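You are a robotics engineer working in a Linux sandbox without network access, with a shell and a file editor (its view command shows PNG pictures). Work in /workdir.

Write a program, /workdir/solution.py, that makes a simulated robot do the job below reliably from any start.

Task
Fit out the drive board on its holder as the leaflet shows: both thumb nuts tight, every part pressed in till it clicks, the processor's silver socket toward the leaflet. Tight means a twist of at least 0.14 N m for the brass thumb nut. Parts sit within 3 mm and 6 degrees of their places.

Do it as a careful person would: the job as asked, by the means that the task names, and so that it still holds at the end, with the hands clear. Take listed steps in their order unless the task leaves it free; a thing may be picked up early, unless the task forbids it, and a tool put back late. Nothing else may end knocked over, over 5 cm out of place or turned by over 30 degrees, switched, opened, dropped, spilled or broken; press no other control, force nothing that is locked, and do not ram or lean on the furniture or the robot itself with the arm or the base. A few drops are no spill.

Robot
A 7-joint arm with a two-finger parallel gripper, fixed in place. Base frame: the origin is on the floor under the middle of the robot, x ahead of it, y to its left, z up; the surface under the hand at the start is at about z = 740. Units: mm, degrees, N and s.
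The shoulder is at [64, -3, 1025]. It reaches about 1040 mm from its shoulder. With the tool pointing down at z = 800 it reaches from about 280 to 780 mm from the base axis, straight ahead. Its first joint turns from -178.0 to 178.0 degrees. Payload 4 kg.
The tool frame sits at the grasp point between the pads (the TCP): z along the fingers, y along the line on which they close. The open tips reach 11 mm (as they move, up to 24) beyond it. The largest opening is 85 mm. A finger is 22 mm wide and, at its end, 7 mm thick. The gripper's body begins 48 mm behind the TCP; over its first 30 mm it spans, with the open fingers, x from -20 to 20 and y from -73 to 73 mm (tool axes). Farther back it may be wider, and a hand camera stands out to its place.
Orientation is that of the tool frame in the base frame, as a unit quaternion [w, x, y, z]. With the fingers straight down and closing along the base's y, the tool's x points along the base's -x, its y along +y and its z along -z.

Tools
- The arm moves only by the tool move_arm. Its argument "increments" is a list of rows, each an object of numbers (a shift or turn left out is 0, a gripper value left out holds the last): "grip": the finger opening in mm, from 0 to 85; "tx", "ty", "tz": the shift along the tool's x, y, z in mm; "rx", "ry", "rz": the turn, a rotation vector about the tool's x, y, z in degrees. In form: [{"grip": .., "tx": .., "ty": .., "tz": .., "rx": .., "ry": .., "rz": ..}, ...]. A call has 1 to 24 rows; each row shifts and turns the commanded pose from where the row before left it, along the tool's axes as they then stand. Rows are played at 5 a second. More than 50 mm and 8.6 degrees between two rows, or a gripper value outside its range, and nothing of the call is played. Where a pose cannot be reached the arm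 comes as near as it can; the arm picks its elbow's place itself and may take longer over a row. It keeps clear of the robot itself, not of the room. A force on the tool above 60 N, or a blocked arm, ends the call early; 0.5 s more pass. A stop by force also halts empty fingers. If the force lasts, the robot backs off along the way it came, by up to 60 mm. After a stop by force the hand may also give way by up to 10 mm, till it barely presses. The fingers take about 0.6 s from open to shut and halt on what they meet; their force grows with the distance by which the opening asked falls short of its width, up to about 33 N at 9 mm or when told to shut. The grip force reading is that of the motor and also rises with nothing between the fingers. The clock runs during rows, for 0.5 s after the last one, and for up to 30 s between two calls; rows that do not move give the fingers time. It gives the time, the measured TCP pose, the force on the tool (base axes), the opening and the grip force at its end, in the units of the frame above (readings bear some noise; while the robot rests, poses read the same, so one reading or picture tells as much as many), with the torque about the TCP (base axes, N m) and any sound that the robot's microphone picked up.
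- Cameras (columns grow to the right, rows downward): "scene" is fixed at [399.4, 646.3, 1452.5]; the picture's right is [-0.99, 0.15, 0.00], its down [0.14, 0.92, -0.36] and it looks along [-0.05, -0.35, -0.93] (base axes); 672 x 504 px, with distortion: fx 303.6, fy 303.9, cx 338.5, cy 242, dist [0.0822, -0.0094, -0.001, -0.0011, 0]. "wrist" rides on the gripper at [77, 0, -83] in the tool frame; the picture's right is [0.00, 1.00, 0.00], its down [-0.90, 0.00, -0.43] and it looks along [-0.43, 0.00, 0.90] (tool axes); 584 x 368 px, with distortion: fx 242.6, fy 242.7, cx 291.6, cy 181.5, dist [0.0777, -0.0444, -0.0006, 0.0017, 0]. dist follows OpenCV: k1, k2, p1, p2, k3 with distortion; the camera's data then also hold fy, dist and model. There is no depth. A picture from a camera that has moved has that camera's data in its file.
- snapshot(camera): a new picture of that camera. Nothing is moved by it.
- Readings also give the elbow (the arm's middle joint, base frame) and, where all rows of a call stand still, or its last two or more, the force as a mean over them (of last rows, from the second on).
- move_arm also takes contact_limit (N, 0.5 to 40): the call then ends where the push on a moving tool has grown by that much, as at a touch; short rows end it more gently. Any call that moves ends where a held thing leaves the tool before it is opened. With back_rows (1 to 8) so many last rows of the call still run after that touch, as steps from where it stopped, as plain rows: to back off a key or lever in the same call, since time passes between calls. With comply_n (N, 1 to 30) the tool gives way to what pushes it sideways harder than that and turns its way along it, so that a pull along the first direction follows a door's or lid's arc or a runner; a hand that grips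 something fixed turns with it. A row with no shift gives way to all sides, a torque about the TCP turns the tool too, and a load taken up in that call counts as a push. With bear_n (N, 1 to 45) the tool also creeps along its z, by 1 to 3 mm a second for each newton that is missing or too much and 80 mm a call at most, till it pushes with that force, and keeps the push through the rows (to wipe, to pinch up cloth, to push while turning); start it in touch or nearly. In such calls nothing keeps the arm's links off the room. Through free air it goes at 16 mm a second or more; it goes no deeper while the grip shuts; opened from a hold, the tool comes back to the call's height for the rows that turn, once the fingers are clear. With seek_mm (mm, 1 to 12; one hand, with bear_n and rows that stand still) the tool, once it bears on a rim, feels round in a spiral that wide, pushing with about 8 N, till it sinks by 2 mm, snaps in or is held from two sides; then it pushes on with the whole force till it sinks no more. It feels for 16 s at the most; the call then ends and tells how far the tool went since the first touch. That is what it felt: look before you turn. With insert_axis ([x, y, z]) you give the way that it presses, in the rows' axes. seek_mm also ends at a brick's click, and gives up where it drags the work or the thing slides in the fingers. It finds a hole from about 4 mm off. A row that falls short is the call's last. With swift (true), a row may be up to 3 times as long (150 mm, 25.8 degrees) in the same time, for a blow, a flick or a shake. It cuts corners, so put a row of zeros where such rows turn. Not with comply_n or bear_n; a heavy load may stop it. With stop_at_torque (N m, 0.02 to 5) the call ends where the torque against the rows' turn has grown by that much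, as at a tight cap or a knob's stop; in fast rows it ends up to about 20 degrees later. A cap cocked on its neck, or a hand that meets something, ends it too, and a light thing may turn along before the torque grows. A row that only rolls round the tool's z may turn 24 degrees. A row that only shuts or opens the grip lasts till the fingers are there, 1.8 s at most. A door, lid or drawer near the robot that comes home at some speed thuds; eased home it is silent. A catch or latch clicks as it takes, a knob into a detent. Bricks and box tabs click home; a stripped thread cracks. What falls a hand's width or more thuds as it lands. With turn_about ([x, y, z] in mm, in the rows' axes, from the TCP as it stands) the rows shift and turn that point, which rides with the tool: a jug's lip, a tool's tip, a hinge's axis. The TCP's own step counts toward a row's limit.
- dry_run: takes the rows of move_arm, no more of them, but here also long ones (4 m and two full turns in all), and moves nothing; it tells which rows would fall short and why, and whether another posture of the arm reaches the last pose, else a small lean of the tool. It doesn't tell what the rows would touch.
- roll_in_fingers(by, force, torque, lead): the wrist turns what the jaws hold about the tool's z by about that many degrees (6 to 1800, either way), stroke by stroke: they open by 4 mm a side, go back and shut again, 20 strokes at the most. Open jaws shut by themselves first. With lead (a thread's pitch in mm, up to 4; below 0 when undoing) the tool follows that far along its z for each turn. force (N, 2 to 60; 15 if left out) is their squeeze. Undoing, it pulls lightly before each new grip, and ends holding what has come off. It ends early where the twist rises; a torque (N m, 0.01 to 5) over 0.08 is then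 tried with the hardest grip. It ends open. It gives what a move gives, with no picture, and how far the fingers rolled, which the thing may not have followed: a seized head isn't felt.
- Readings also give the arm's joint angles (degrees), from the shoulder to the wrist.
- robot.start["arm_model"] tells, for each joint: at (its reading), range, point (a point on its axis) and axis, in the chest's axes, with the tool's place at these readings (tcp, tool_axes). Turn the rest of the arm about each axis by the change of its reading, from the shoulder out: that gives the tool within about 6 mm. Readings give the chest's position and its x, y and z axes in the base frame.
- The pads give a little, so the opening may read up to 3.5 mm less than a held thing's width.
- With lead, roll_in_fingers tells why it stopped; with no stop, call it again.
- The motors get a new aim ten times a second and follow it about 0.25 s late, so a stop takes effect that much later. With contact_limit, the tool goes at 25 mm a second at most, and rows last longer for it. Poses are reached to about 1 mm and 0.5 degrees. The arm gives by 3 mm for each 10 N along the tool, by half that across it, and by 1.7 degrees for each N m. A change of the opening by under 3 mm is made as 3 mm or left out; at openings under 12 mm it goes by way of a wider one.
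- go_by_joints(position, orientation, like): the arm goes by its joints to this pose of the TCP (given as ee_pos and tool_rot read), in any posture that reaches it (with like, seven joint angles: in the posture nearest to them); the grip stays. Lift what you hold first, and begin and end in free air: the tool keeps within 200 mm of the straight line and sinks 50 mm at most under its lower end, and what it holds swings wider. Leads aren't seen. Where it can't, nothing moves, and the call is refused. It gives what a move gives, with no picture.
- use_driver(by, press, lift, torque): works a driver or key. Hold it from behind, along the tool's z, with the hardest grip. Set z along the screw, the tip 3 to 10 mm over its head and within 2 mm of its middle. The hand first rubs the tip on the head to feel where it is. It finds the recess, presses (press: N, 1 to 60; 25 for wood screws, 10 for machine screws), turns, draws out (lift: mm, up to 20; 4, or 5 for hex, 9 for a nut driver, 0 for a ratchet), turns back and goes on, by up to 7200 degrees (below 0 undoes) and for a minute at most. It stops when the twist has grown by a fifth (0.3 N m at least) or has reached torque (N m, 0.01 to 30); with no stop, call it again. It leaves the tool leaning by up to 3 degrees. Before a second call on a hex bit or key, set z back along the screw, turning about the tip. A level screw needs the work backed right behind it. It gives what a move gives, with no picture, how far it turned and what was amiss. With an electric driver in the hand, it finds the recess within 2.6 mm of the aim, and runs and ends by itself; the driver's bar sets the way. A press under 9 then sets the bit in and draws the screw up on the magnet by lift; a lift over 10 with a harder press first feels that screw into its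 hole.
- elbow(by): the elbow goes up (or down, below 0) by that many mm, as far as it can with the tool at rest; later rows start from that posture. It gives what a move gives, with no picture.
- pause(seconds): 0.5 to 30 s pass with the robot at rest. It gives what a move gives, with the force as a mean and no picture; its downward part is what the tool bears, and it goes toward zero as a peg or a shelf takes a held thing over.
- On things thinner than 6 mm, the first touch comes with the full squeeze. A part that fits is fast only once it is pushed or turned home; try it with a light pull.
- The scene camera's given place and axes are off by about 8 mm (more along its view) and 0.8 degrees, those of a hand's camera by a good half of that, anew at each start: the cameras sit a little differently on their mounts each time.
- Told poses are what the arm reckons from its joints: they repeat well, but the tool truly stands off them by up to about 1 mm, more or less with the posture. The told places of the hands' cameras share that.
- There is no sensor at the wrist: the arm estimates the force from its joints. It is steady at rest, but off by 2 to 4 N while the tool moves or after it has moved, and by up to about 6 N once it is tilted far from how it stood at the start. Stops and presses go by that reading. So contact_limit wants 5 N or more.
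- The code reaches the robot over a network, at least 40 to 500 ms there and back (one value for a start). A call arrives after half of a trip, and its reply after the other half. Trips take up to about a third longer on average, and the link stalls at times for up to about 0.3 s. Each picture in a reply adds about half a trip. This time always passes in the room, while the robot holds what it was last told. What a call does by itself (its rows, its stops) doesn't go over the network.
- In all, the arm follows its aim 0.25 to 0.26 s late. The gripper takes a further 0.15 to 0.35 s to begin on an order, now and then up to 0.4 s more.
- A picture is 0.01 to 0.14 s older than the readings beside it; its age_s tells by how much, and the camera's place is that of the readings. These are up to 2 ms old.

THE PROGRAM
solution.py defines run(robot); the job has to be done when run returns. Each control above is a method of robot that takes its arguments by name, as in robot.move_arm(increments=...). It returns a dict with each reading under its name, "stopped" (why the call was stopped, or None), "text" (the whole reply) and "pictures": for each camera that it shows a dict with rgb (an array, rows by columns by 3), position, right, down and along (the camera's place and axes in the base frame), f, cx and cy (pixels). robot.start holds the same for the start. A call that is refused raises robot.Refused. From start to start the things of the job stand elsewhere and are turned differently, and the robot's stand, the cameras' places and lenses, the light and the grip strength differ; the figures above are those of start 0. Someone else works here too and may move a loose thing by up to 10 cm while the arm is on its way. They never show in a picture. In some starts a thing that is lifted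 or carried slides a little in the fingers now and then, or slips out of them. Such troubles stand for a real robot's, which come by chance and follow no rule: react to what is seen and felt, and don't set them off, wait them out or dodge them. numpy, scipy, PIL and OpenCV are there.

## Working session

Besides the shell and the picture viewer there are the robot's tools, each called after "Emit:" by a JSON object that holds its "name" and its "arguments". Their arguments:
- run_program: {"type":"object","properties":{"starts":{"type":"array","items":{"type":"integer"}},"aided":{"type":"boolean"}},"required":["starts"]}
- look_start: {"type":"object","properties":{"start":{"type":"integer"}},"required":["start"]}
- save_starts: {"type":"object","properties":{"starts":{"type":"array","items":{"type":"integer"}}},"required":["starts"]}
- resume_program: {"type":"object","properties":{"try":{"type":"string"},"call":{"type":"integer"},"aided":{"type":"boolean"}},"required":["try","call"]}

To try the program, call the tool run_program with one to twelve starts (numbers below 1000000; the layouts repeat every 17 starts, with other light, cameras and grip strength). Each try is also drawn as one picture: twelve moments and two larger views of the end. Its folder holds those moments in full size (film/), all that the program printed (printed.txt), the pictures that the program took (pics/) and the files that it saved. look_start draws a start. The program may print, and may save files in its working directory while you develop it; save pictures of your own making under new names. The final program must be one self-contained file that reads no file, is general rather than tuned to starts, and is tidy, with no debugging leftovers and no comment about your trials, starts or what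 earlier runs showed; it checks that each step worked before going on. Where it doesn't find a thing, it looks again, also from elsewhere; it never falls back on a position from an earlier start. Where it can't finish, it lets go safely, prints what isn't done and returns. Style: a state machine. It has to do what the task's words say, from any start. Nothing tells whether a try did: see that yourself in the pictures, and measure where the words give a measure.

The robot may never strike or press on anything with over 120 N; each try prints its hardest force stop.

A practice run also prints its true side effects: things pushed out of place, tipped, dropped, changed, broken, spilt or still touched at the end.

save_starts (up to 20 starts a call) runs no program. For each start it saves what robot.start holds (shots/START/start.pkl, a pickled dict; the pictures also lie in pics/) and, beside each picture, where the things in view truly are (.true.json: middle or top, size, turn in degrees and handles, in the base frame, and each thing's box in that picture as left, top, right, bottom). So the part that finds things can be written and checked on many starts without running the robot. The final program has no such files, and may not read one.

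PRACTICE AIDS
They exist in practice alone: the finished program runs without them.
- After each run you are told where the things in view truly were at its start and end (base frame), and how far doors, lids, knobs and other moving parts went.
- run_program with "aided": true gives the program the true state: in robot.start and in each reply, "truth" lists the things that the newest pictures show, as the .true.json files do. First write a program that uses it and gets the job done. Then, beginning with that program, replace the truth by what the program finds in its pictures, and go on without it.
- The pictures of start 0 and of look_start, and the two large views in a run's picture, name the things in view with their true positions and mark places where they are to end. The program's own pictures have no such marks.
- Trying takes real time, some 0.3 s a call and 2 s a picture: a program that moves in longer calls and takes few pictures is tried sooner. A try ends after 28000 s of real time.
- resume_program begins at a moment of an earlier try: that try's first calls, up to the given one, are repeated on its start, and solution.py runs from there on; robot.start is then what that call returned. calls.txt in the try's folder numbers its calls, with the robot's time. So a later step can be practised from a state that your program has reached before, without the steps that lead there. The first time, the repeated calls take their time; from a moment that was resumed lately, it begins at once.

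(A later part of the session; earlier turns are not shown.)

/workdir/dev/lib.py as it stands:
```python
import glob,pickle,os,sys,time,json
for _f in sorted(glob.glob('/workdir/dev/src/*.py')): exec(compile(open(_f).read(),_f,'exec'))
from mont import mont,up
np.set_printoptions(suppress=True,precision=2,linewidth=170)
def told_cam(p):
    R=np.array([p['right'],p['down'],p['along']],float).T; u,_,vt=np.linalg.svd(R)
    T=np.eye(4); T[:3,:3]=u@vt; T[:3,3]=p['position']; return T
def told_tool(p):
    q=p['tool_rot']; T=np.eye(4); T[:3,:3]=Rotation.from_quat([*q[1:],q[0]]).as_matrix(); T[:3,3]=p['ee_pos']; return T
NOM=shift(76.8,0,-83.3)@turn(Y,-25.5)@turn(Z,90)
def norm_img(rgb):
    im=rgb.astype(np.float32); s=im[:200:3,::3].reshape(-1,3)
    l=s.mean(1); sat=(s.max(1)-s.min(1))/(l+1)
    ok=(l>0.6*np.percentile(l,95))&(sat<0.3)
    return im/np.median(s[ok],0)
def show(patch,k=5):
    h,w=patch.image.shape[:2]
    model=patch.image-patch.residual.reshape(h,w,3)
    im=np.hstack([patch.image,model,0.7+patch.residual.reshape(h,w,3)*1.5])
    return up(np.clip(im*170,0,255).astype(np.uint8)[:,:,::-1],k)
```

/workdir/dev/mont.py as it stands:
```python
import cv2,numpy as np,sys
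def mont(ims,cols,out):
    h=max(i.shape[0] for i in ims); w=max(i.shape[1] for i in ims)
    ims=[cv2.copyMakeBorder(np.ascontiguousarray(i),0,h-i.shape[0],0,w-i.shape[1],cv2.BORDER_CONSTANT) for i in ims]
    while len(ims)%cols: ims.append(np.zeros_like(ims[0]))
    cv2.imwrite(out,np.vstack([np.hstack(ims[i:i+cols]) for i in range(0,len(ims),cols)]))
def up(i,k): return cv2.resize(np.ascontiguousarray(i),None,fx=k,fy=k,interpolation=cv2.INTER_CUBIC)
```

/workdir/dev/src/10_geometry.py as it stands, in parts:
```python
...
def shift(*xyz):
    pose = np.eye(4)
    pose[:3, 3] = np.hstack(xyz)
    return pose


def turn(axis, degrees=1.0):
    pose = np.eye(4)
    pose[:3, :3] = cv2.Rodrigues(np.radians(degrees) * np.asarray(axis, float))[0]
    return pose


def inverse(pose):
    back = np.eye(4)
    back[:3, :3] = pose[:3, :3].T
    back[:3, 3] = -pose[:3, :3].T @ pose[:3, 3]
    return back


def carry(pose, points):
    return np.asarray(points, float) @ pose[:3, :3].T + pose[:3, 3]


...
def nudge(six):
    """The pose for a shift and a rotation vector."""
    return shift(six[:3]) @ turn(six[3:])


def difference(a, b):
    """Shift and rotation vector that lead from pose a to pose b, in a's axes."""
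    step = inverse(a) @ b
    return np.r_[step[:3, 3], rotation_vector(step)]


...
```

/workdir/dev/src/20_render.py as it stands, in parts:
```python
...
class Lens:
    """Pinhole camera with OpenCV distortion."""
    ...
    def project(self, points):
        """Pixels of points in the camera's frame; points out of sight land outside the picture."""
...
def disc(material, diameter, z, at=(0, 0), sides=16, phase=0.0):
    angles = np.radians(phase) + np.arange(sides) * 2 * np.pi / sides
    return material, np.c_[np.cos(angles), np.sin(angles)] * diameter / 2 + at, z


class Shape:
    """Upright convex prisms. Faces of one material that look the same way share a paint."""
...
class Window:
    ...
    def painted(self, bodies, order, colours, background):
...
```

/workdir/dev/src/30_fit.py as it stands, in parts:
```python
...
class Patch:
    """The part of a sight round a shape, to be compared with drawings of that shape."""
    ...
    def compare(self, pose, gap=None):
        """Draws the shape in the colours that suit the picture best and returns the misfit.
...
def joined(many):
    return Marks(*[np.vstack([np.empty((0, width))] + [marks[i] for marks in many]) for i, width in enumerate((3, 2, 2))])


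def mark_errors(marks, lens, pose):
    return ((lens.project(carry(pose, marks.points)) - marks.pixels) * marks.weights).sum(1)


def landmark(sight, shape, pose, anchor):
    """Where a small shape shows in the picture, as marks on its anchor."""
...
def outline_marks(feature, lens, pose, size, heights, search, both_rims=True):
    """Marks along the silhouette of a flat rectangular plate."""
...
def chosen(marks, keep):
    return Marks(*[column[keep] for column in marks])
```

```bash
cd /workdir/dev; cat >> lib.py <<'EOF'
MOUNT0=shift(3.29,2.99,-5.88)@NOM@turn([-0.13,-0.18,0.17])
def lens_of(p,d=(-0.29,-0.79,-1.08)):
    l=Lens(p); l.focal=l.focal+d[0]; l.centre=l.centre+d[1:3]; return l
def cam0(p): return told_cam(p)@inverse(NOM)@MOUNT0
def load(f): return pickle.load(open(f,'rb'))
def ortho(im,lens,pose,xr,yr,z,k):
    xs=np.arange(xr[0],xr[1],1/k); ys=np.arange(yr[1],yr[0],-1/k); gx,gy=np.meshgrid(xs,ys)
    u=lens.project(carry(pose,np.dstack([gx,gy,gx*0+z]))).astype(np.float32)
    o=cv2.remap(im,u,None,cv2.INTER_CUBIC); o[u[...,1]>215]=0; return o
EOF
cat > q5.py <<'EOF'
from lib import *
files=sorted(glob.glob('../runs/004_start0/board_*.pkl'))
P=[load(f) for f in files]; I=[norm_img(p['rgb']) for p in P]; lens=lens_of(P[0])
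B0=shift(566,505,740)@turn(Z,-119)
poses=[]
for f,p,im in zip(files,P,I):
    T=inverse(cam0(p))@B0
    for search in (10,4,2.5):
        M=outline_marks(im[...,0]*0.5+im[...,2]*0.5,lens,T,np.array([170,120]),(0,2),search); M=chosen(M,M.pixels[:,1]<212)
        r=least_squares(lambda d:np.r_[mark_errors(M,lens,T@nudge(d)),d/[3,3,0.5,.1,.1,1]],np.zeros(6),loss='cauchy'); T=T@nudge(r.x)
    print(f[-20:],len(M[0]),np.median(abs(r.fun)).round(2),difference(B0,cam0(p)@T),cam0(p)[:3,3]); poses.append(T)
pickle.dump(dict(zip(files,poses)),open('boardposes.pkl','wb'))
k=files.index('../runs/004_start0/board_5a.pkl')
O=[ortho(im,lens,T,(-90,90),(-65,65),2,9) for im,T in zip(I,poses)]
O=np.array([o for o,f in zip(O,files) if 'board_5' in f or f.endswith('0_45_-25.pkl') or f.endswith('0_45_25.pkl') or f.endswith('2a.pkl')]); O[O.sum(-1)==0]=np.nan
o=np.nan_to_num(np.nanmedian(O,0)); o=np.clip(o*230,0,255).astype(np.uint8)[:,:,::-1].copy()
for x in range(-80,81,10): cv2.putText(o,str(x),((x+90)*9-10,20),0,0.5,(0,0,255)); cv2.line(o,((x+90)*9,22),((x+90)*9,40),(0,0,255))
for y in range(-60,61,10): cv2.putText(o,str(y),(0,(65-y)*9),0,0.5,(0,0,255)); cv2.line(o,(25,(65-y)*9),(45,(65-y)*9),(0,0,255))
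cv2.imwrite('a.png',o)
EOF
python3 q5.py 2>/dev/null
```

```text
/board_0_-45_-25.pkl 75 0.26 [-0.9  -0.61 -2.07 -0.02 -0.02  0.25] [519.73 454.44 956.66]
0/board_0_-45_25.pkl 49 0.13 [-0.68 -0.86 -1.67  0.02 -0.13  0.25] [540.52 443.84 888.15]
0/board_0_45_-25.pkl 51 0.11 [-0.62 -0.8  -1.61 -0.01 -0.02  0.32] [499.84 469.95 889.46]
t0/board_0_45_25.pkl 49 0.12 [-0.65 -0.84 -1.68  0.02 -0.14  0.25] [540.52 443.84 888.25]
_start0/board_0a.pkl 76 0.25 [-0.89 -0.56 -1.93 -0.04  0.    0.26] [519.96 452.29 959.87]
/board_1_-45_-25.pkl 54 0.17 [-1.32 -0.94 -1.53 -0.   -0.08  0.39] [538.81 436.11 895.63]
0/board_1_-45_25.pkl 52 0.16 [-1.25 -1.14 -1.28 -0.   -0.07  0.4 ] [533.93 430.28 893.39]
0/board_1_45_-25.pkl 52 0.08 [-1.19 -1.04 -1.38 -0.   -0.08  0.4 ] [534.19 432.8  892.98]
t0/board_1_45_25.pkl 52 0.13 [-1.34 -1.1  -1.38  0.   -0.04  0.39] [533.81 431.16 893.18]
_start0/board_1a.pkl 51 0.2 [-1.15 -0.74 -1.38  0.   -0.06  0.39] [540.11 435.14 895.94]
/board_2_-45_-25.pkl 51 0.15 [-1.13 -1.29 -1.38  0.   -0.08  0.39] [533.02 427.8  892.45]
0/board_2_-45_25.pkl 50 0.08 [-1.33 -1.22 -1.22  0.   -0.03  0.4 ] [531.31 424.57 891.81]
0/board_2_45_-25.pkl 51 0.09 [-1.4  -1.04 -1.16  0.   -0.03  0.4 ] [532.13 426.73 891.94]
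t0/board_2_45_25.pkl 50 0.09 [-1.34 -1.1  -1.32  0.   -0.05  0.38] [531.51 424.37 891.81]
_start0/board_2a.pkl 51 0.12 [-1.2  -1.12 -1.41  0.   -0.07  0.4 ] [533.   428.58 892.35]
/board_5_-45_-25.pkl 56 0.11 [-1.02 -1.44 -1.14 -0.05 -0.02  0.43] [554.83 570.71 898.11]
0/board_5_-45_25.pkl 56 0.12 [-1.08 -1.24 -1.24  0.04  0.02  0.44] [587.9  534.64 889.19]
0/board_5_45_-25.pkl 56 0.2 [-0.84 -1.58 -1.75 -0.09  0.26  0.69] [512.02 500.45 889.68]
t0/board_5_45_25.pkl 40 0.13 [-0.98 -1.71 -1.28 -0.03  0.02  0.45] [557.71 476.55 889.27]
_start0/board_5a.pkl 75 0.17 [-1.58 -1.21 -1.82 -0.05 -0.03  0.39] [552.81 534.53 939.09]
```

View /workdir/dev/a.png

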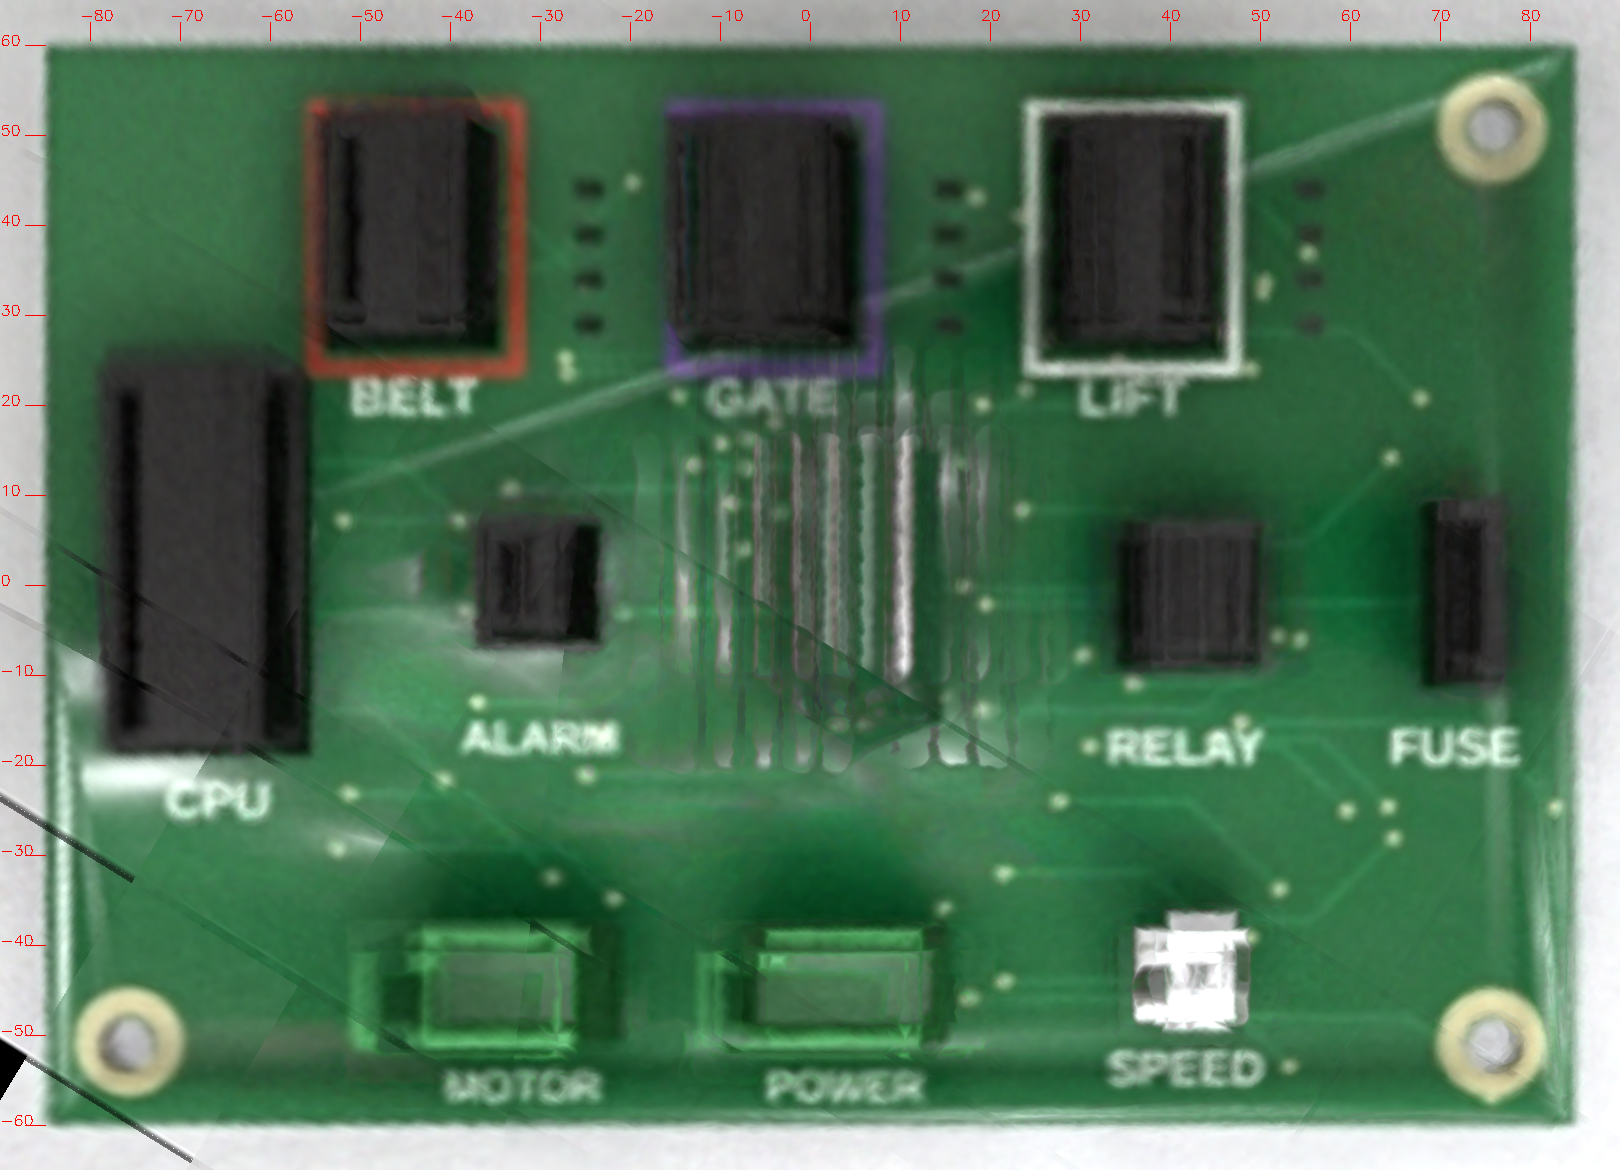

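```bash
cd /workdir/dev; cat >> lib.py <<'EOF'
def fit_shape(make,q,views,pose0,free=None,iters=12,step=0.25,margin=9,per_view=0.25,out=None,posefn=None,npose=0,gap0=3):
    """make(q)->Shape; views: sights; pose = posefn(q) or pose0. Each view may shift by per_view mm (sigma)."""
    q=np.array(q,float); free=list(range(len(q))) if free is None else free
    PF=posefn or (lambda q:pose0)
    off=np.zeros((len(views),2)); q0=q.copy()
    def pv(k,q,o): return shift(views[k].eye[:2,:3].T@o)@PF(q)
    for it in range(iters):
        sh=make(q); n=len(free); N=n+2*len(views); A=np.zeros((N,N)); b=np.zeros(N); cost=0; pts=[]
        var=[]
        for i in free:
            d=np.zeros(len(q)); d[i]=step; var.append([(make(q+s*d),q+s*d) for s in (1,-1)])
        for k,v in enumerate(views):
            pt=Patch(v,sh,pv(k,q,off[k]),margin)
            if not pt.usable: continue
            cost+=pt.compare(pv(k,q,off[k]),gap0 if it<iters/2 else 1.5); pts.append(pt)
            def dr(s,pose): return pt.window.painted([(s,v.eye@pose)]+pt.others,pt.order,pt.colours,pt.background).reshape(-1,3)
            S=[(dr(a[0],pv(k,a[1],off[k]))-dr(c[0],pv(k,c[1],off[k])))/(2*step) for a,c in var]
            S+=[(dr(sh,pv(k,q,off[k]+e))-dr(sh,pv(k,q,off[k]-e)))/0.5 for e in np.eye(2)*0.25]
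            S=np.stack(S,-1); W=(S/(1+pt.errors[:,None,None])).reshape(-1,n+2)/MISFIT**2
            idx=list(range(n))+[n+2*k,n+2*k+1]
            A[np.ix_(idx,idx)]+=W.T@S.reshape(-1,n+2); b[idx]+=W.T@pt.residual.ravel()
        A[n:,n:]+=np.eye(N-n)/per_view**2; b[n:]-=off.ravel()/per_view**2
        A[:n,:n]+=np.eye(n)*2; b[:n]-=0.3*(q-q0)[free]
        d=np.linalg.solve(A,b)*1.3; d=np.clip(d,-0.8,0.8); q[free]+=d[:n]; off+=d[n:].reshape(-1,2)
    print('cost',round(cost),'q',q.round(2),'off',np.abs(off).mean().round(2))
    return q,pts
EOF
cat > q6.py <<'EOF'
from lib import *
poses=load('boardposes.pkl'); files=[f for f in poses if 'board_5' in f or f.endswith('0_45_-25.pkl') or f.endswith('0_45_25.pkl') or f.endswith('2a.pkl')]
V=[]
ring=lambda x,y:Shape([disc('gold',12,(-0.05,0),(x,y),20)][:1]+[disc('steel',5.4,(0,0.05),(x,y),12)])
for f in files:
    p=load(f); lens=lens_of(p); im=norm_img(p['rgb']); T=poses[f]@shift(0,0,2)
    for it in range(2):
        s=Sight(im,lens,T,0.65,())
        M=[outline_marks(im[...,0]*0.5+im[...,2]*0.5,lens,T,np.array([170,120]),(-1.6,0),2.5,False)]
        for x,y in ((76,51),(76,-51),(-76,-51)): M.append(landmark(s,ring(x,y),np.eye(4),np.array([x,y,0.])))
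        M=joined(M); M=chosen(M,M.pixels[:,1]<212)
        r=least_squares(lambda d:np.r_[mark_errors(M,lens,T@nudge(d)),d/[3,3,1,.1,.1,1]],np.zeros(6),loss='cauchy'); T=T@nudge(r.x)
    print(f[-20:],r.x,(cam0(p)@T)[:3,3],np.median(abs(r.fun)).round(2))
    V.append(Sight(im,lens,T,0.65,()))
def vis(c): return [v for v in V if (lambda u:25<u[0]<560 and 20<u[1]<205)(v.lens.project(carry(v.eye,c)))]
def two(q,m='black'):
    x,y,w,l,h,sx,sw,sl=q
    return Shape([box(m,(x-w/2,x+w/2),(y-l/2,y+l/2),(0,h))]+[box('rubber',(x+s*sx-sw/2,x+s*sx+sw/2),(y-sl/2,y+sl/2),(h,h+0.02)) for s in ((-1,1) if sx0 else (1,))])
ims=[]
MISFIT=0.1
for name,q in (('red',[-44,39,18,24,8,6.35,2.4,21]),('purple',[-4,39,18,24,8,6.35,2.4,21]),('white',[36,39,18,24,8,6.35,2.4,21]),('cpu',[-66,3,21,43,8,7.6,2.4,39]),('buzz',[-30,0,13,13,7,3.8,2.4,9]),('relay',[42,0,15,16,7,5,2.4,12]),('fuse',[72,0,8,20,8,0,2.4,16])):
    sx0=q[5]; print(name,end=' ')
    q,pts=fit_shape(two,q,vis([q[0],q[1],8]),np.eye(4),free=None if sx0 else [0,1,2,3,4,6,7],per_view=0.15); ims+= [show(p,3) for p in pts[:3]]
def frame(q):
    x,y,w,l,h,t=q
    return Shape([box('green',(x-w/2,x+w/2),(y+s*l/2,y+s*(l/2-t)),(0,h)) for s in (-1,1)]+[box('green',(x+s*w/2,x+s*(w/2-t)),(y-l/2+t,y+l/2-t),(0,h)) for s in (-1,1)])
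for q in ([-32,-44,23,14,8,2],[4,-44,23,14,8,2]):
    q,pts=fit_shape(frame,q,vis([q[0],q[1],8]),np.eye(4),per_view=0.15); ims+= [show(p,3) for p in pts[:3]]
def pot(q):
    x,y,w,h,a,b,H=q
    return Shape([box('steel',(x-w/2,x+w/2),(y-w/2,y+w/2),(0,h)),box('white',(x-a/2,x+a/2),(y-b/2,y+b/2),(h,H))])
q,pts=fit_shape(pot,[42,-44,12,6,6,4.5,14],vis([42,-44,8]),np.eye(4),per_view=0.15); ims+= [show(p,3) for p in pts[:3]]
def sink(q):
    x,y,p,t,l,H=q
    return Shape([box('white',(x+i*p-t/2,x+i*p+t/2),(y-l/2,y+l/2),(H-0.1,H)) for i in range(-2,3)])
q,pts=fit_shape(sink,[7,1,3.2,1.4,28,26],vis([7,0,20]),np.eye(4),per_view=0.15); ims+= [show(p,3) for p in pts[:3]]
mont(ims,3,'a.png')
EOF
time python3 q6.py
```

```text
0/board_0_45_-25.pkl [ 0.    0.   -0.03 -0.01 -0.01  0.01] [565.62 505.93 740.31] 0.16
t0/board_0_45_25.pkl [-0.02 -0.01  0.01  0.01 -0.03 -0.  ] [565.57 506.04 740.26] 0.16
_start0/board_2a.pkl [ 0.   -0.   -0.    0.01 -0.   -0.  ] [565.58 506.62 740.51] 0.17
/board_5_-45_-25.pkl [-0.01  0.02 -0.   -0.02 -0.02 -0.01] [565.31 506.58 740.8 ] 0.17
0/board_5_-45_25.pkl [-0.   -0.   -0.    0.   -0.01  0.  ] [565.47 506.59 740.69] 0.12
0/board_5_45_-25.pkl [-0.04 -0.07  0.06  0.01 -0.04 -0.07] [564.84 506.65 740.43] 0.19
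t0/board_5_45_25.pkl [-0.07  0.06 -0.21  0.04  0.02 -0.02] [565.16 506.82 740.4 ] 0.18
_start0/board_5a.pkl [-0.01  0.01 -0.01 -0.02 -0.   -0.  ] [565.82 506.96 740.  ] 0.24
red cost 2907 q [-43.59  37.3   19.06  24.12   9.46   6.33   2.71  19.29] off 0.14
purple cost 4702 q [-3.94 37.7  19.18 24.34  8.3   6.38  2.88 19.55] off 0.07
white cost 5736 q [36.02 37.53 19.38 24.51  8.75  6.38  2.96 19.4 ] off 0.16
cpu cost 2568 q [-66.14   1.87  21.87  42.06   8.17   7.68   2.76  37.32] off 0.15
buzz cost 1784 q [-30.08   0.06  13.92  13.82   7.73   3.84   3.18  10.17] off 0.12
relay cost 3606 q [42.12 -1.07 16.36 16.35  8.18  5.    3.15 12.8 ] off 0.12
fuse cost 2587 q [72.24 -1.08  9.47 20.62  8.94  0.    3.81 16.77] off 0.11
cost 1837 q [-32.06 -44.31  23.12  13.02   9.31   2.  ] off 0.1
cost 3157 q [  3.96 -44.26  23.12  13.15   9.42   2.02] off 0.1
cost 4961 q [ 42.39 -42.96  11.83   2.94   5.63   4.99  13.27] off 0.81
cost 8620 q [ 6.98 -0.13  3.61  1.62 30.11 25.98] off 0.13
real	0m7.829s
user	0m7.710s
sys	0m0.197s
```

View /workdir/dev/a.png

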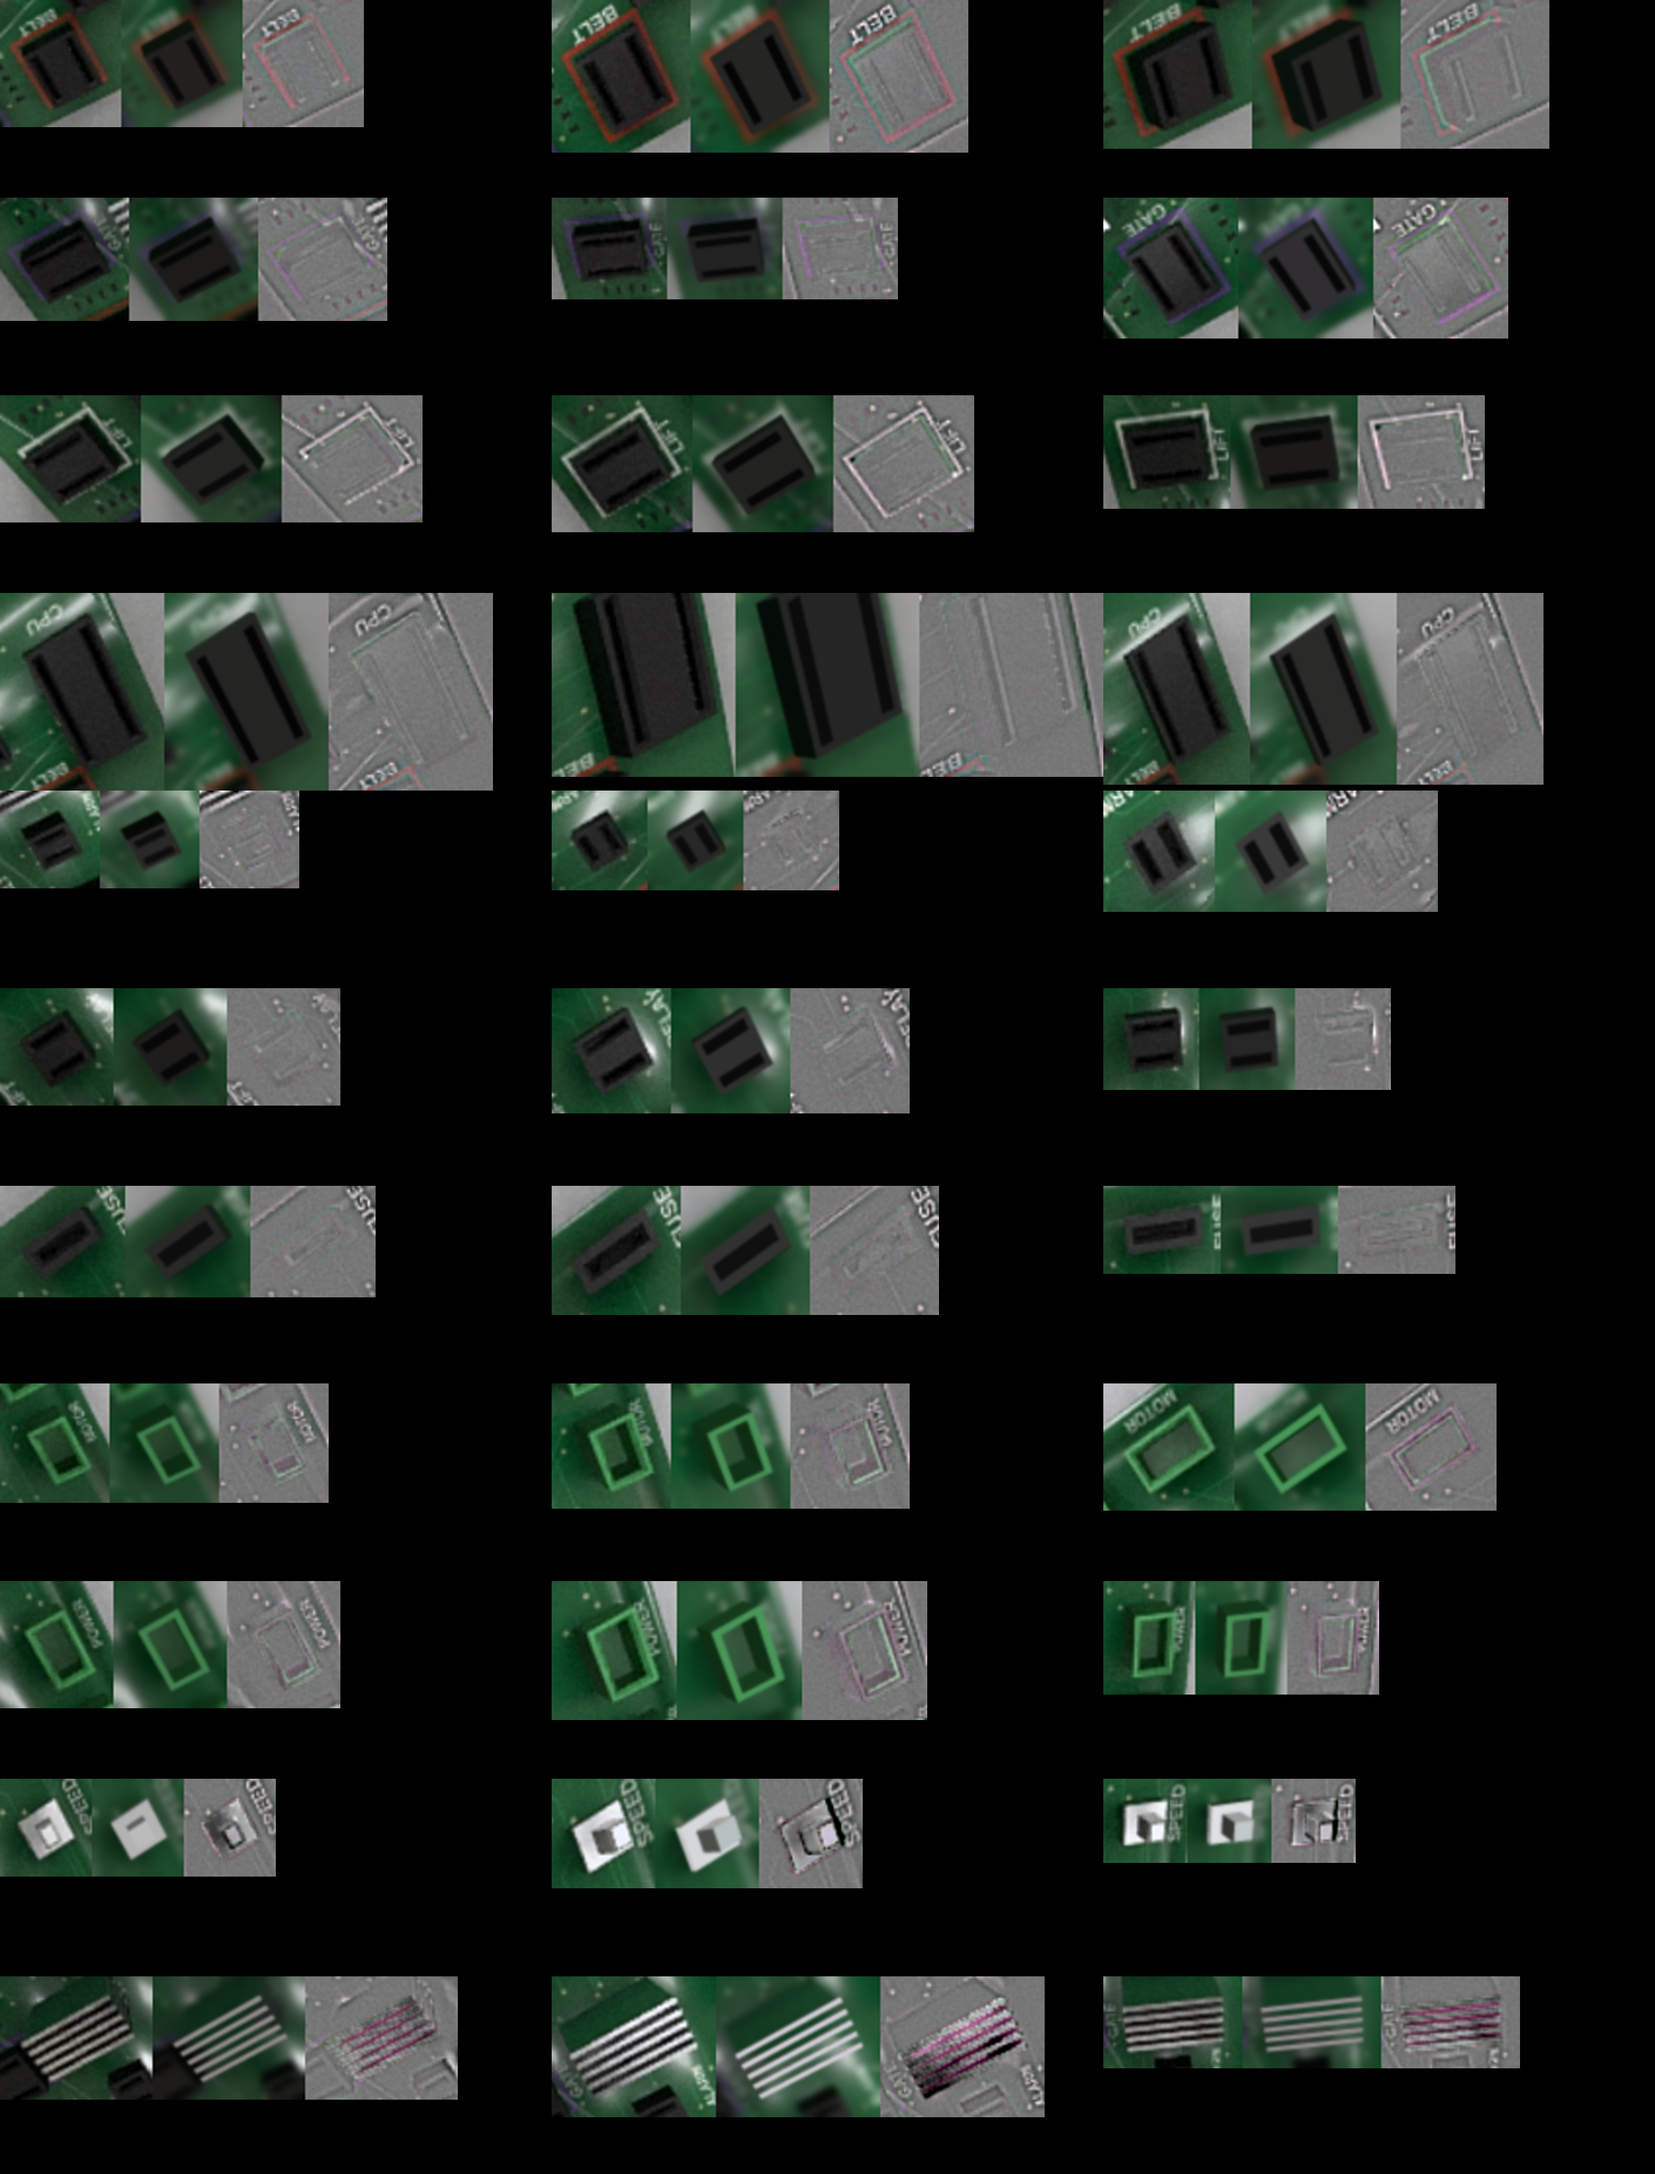

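```bash
cd /workdir/dev; cat > q7.py <<'EOF'
from lib import *
def sights(fs):
    out=[]
    for f in fs:
        p=load(f); out.append(Sight(norm_img(p['rgb']),lens_of(p),inverse(cam0(p)),0.65,()))
    return out
R='../runs/005_start0/'
G=lambda n:sights(sorted(glob.glob(R+n+'_*.pkl')))
ims=[]
def do(name,make,q,views,c,yaw,tilt=np.eye(4),fix=(),n=2):
    q=[c[0],c[1],c[2],yaw/5]+list(q)
    pf=lambda q:shift(q[:3])@turn(Z,q[3]*5)@tilt
    mk=lambda q:make(q[4:])
    print(name,end=' ')
    q,pts=fit_shape(mk,q,views,None,free=[0,1,2]+([3] if 3 not in fix else []),posefn=pf,iters=8,per_view=0.5,gap0=4)
    q,pts=fit_shape(mk,q,views,None,free=[i for i in range(len(q)) if i not in fix],posefn=pf,iters=16,per_view=0.5)
    ims.extend(show(p,2.6) for p in (pts[0],pts[-1])[:n]); return q
# origin: centre of the main body
do('nut',lambda q:Shape([disc('brass',q[0],(-q[1],0),sides=20),disc('brass',q[2],(-14,-q[1]),sides=12),disc('black',q[3],(0,0.02),sides=12)]),[20.5,9,11,5.5],G('nut'),(422,102,754),0,fix=(3,))
do('buzz',lambda q:Shape([disc('black',q[0],(-q[1],0),sides=20),disc('gold',q[2],(0,0.02),sides=8)]),[17,12,3],G('buzz')[1:],(645,256,758),0,fix=(3,))
do('knob',lambda q:Shape([disc('grey',q[0],(-q[1],0),sides=20),disc('black',q[2],(0,0.3),sides=20)]),[18,16,14.5],G('knob'),(639,-82,756),0,fix=(3,))
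do('relay',lambda q:Shape([box('orange',q[0],q[1],(-q[2]/2,q[2]/2))]+[box('steel',(s*q[3]-.3,s*q[3]+.3),(i*2.54-.45,i*2.54+.45),(-q[2]/2-q[4],-q[2]/2)) for s in (-1,1) for i in range(-2,3)]),[16,19,16,5,6],G('relay'),(435,181,748),92,turn(Y,90))
do('fuse',lambda q:Shape([box('yellow',q[0],q[1],(-q[2]/2,q[2]/2))]+[box('steel',0.7,(s*q[3],s*q[4]),(-q[2]/2-q[5],-q[2]/2)) for s in (-1,1)]),[5,19,12,1.8,7.3,6.5],G('fuse'),(605,47,742.5),67,turn(Y,90))
def term(q):
    return Shape([box('green',q[0],q[1],(-q[2]/2,q[2]/2)),box('green',q[3],q[4],(-q[2]/2-q[5],-q[2]/2))]+[box('black',(i*q[6]-q[7]/2,i*q[6]+q[7]/2),(-q[1]/2-.05,-q[1]/2),(q[8]-q[9]/2,q[8]+q[9]/2)) for i in (-1,0,1)]+[disc('steel',q[10],(q[2]/2,q[2]/2+.4),(i*q[6],0),8) for i in (-1,0,1)])
do('term',term,[21,12,14,18,8,8,6.8,3.6,-1,4.5,4.2],G('term'),(518,23.5,746),51,turn(X,-90))
def cpu(q):
    w,l,t,cw,c0,c1,ch,uw,u0,u1,uh,by,hl,pl=q
    return Shape([box('blue',w,l,(-t,0)),box('steel',cw,(c0,c1),(0,ch)),box('steel',uw,(u0,u1),(0,uh)),box('steel',3.5,(by-1.6,by+1.6),(0,1))]+[box('black',(s*7.62-1.25,s*7.62+1.25),hl,(-t-2.5,-t)) for s in (-1,1)]+[box('pin',(s*7.62-.3,s*7.62+.3),hl-1.9,(-t-2.5-pl,-t-2.5)) for s in (-1,1)])
do('cpu',cpu,[18,43,1.6,12,-13,4,2.5,8,14,22.5,4,-17.5,38,6],G('cpu'),(446,322,750),-7)
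def drv(q):
    w,l,t,hw,hl,hb,hh,ft,pl=q
    return Shape([box('red',w,l,(-t,0)),box('red',hw,hl,(0,hb))]+[box('red',hw,(i*(hl-ft)/4-ft/2,i*(hl-ft)/4+ft/2),(hb,hh)) for i in range(-2,3)]+[box('black',(s*6.35-1.25,s*6.35+1.25),20.3,(-t-2.5,-t)) for s in (-1,1)]+[box('pin',(s*6.35-.35,s*6.35+.35),(i*2.54-.5,i*2.54+.5),(-t-2.5-pl,-t-2.5)) for s in (-1,1) for i in np.arange(-3.5,4)])
do('drv',drv,[15.5,20.5,1.6,10,14,2,12,1.4,6],G('knob'),(600,-83,747.7),89,turn(Y,103))
mont(ims,4,'a.png')
EOF
time python3 q7.py
```

```text
nut cost 1150 q [422.17 103.04 754.29   0.    20.5    9.    11.     5.5 ] off 0.59
cost 1105 q [420.93 103.69 753.15   0.    21.12   8.28  12.24   5.87] off 0.35
buzz cost 581 q [644.56 257.15 756.05   0.    17.    12.     3.  ] off 0.41
cost 516 q [644.69 257.19 756.58   0.    16.77  11.7    2.95] off 0.31
knob cost 613 q [638.24 -81.02 758.05   0.    18.    16.    14.5 ] off 0.69
cost 601 q [638.38 -80.98 756.86   0.    18.69  15.86  14.57] off 0.48
relay cost 5641 q [433.69 178.75 746.15  18.29  16.    19.    16.     5.     6.  ] off 0.79
cost 2128 q [433.96 176.29 747.04  18.48  15.09  18.65  15.09   5.38   0.53] off 0.39
fuse cost 3979 q [603.74  45.03 741.23  13.34   5.    19.    12.     1.8    7.3    6.5 ] off 0.96
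cost 1616 q [601.43  42.66 741.54  13.43   4.49  18.57  11.98   0.48   8.29   2.69] off 0.24
term cost 5499 q [517.61  24.17 744.37  10.24  21.    12.    14.    18.     8.     8.     6.8    3.6   -1.     4.5    4.2 ] off 0.5
cost 2798 q [517.59  24.12 745.34  10.07  19.93  11.79  14.72  20.7   11.74   6.46   7.02   3.7   -5.98   4.68   7.04] off 0.11
cpu cost 8227 q [445.08 322.55 749.67  -1.42  18.    43.     1.6   12.   -13.     4.     2.5    8.    14.    22.5    4.   -17.5   38.     6.  ] off 0.29
cost 7149 q [444.87 322.39 749.57  -1.42  17.64  42.6    1.36  11.03 -13.27   5.02   3.18   7.67  13.89  22.81   3.4  -17.71  37.87   7.11] off 0.24
drv cost 5634 q [599.21 -81.82 746.93  17.84  15.5   20.5    1.6   10.    14.     2.    12.     1.4    6.  ] off 0.45
cost 5136 q [598.86 -81.65 747.21  17.76  14.92  20.01   1.07  10.06  14.01   2.29  12.05   1.37   6.45] off 0.32
real	0m11.868s
user	0m15.281s
sys	0m0.153s
```

View /workdir/dev/a.png

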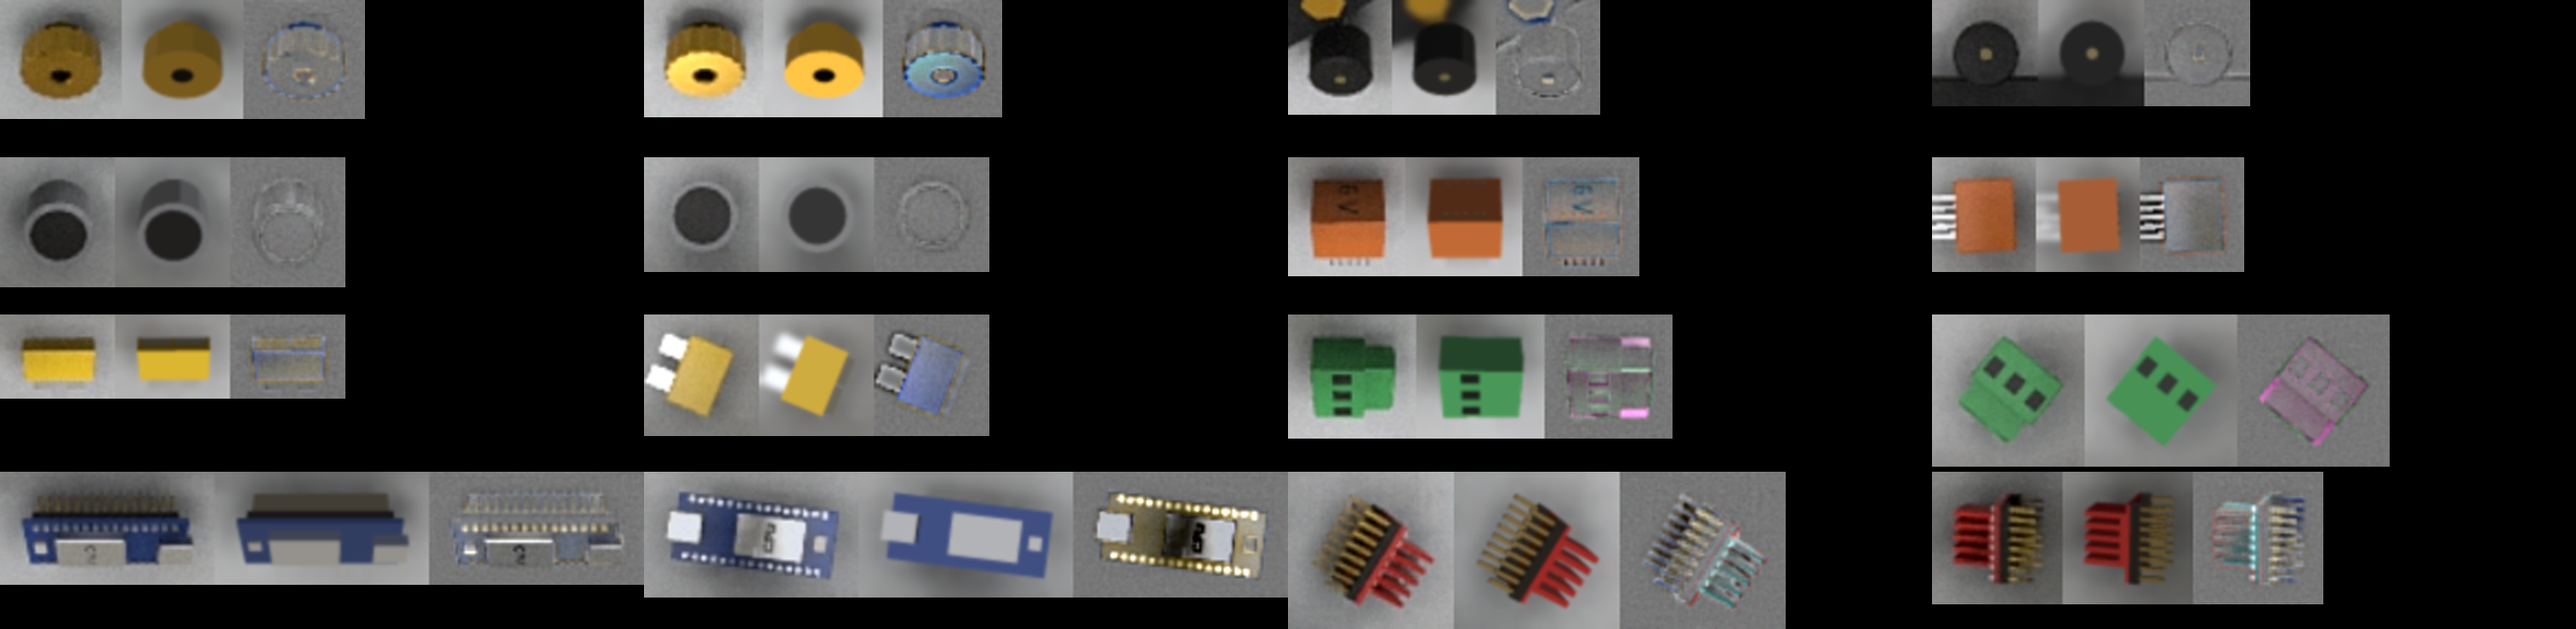

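```bash
cd /workdir/dev; python3 - <<'EOF'
s=open('q7.py').read()
s=s.replace("(435,181,748),92,","(434,176.3,747),272,").replace("(605,47,742.5),67,","(601.4,42.7,741.5),247,").replace("(518,23.5,746),51,","(523.5,19.3,745.3),231,").replace("[21,12,14,18,8,8,6.8,3.6,-1,4.5,4.2]","[20.5,12,14,18,8,8,7,3.7,-1,4.6,4.2]")
s=s.replace("mont(ims,4,'a.png')","mont(ims[6:12],3,'a.png')")
s+='''
V=[]
for f in ('relay_0','relay_1','fuse_1','nut_0','nut_1','cpu_1','drv_2'):
    p=load(R+f+'.pkl'); V.append(Sight(norm_img(p['rgb']),lens_of(p),inverse(MOUNT0),0.65,()))
im=np.median([v.image for v in V],0).astype(np.float32)
o=up(np.clip(im*330,0,255).astype(np.uint8)[205:330,100:470,::-1],4.5).copy()
for s in (-1,1):
  for y in (42.6,49):
    for x in (-11,11):
      for z in (11,-26.5):
        u=(V[0].lens.project(carry(V[0].eye,[x,s*y,z]))+.5-[100,205])*4.5; cv2.circle(o,tuple(int(a) for a in u),3,(0,0,255),-1)
cv2.imwrite('b.png',o)
'''
open('q7.py','w').write(s)
EOF
python3 q7.py | sed -n 7,12p
```

```text
relay cost 2687 q [433.27 175.97 747.29  54.53  16.    19.    16.     5.     6.  ] off 0.57
cost 2043 q [433.71 176.31 746.87  54.53  15.14  18.64  15.14   5.08   6.65] off 0.48
fuse cost 1470 q [601.74  42.19 740.91  49.38   5.    19.    12.     1.8    7.3    6.5 ] off 0.3
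cost 1277 q [601.08  42.01 740.2   49.43   4.52  18.62  12.09   1.95   7.44   6.9 ] off 0.66
term cost 1474 q [522.84  19.36 744.79  46.1   20.5   12.    14.    18.     8.     8.     7.     3.7   -1.     4.6    4.2 ] off 0.3
cost 1281 q [522.87  19.18 745.89  46.11  20.58  11.79  13.59  17.73   7.42   7.92   7.03   3.63  -1.     4.67   3.97] off 0.44
```

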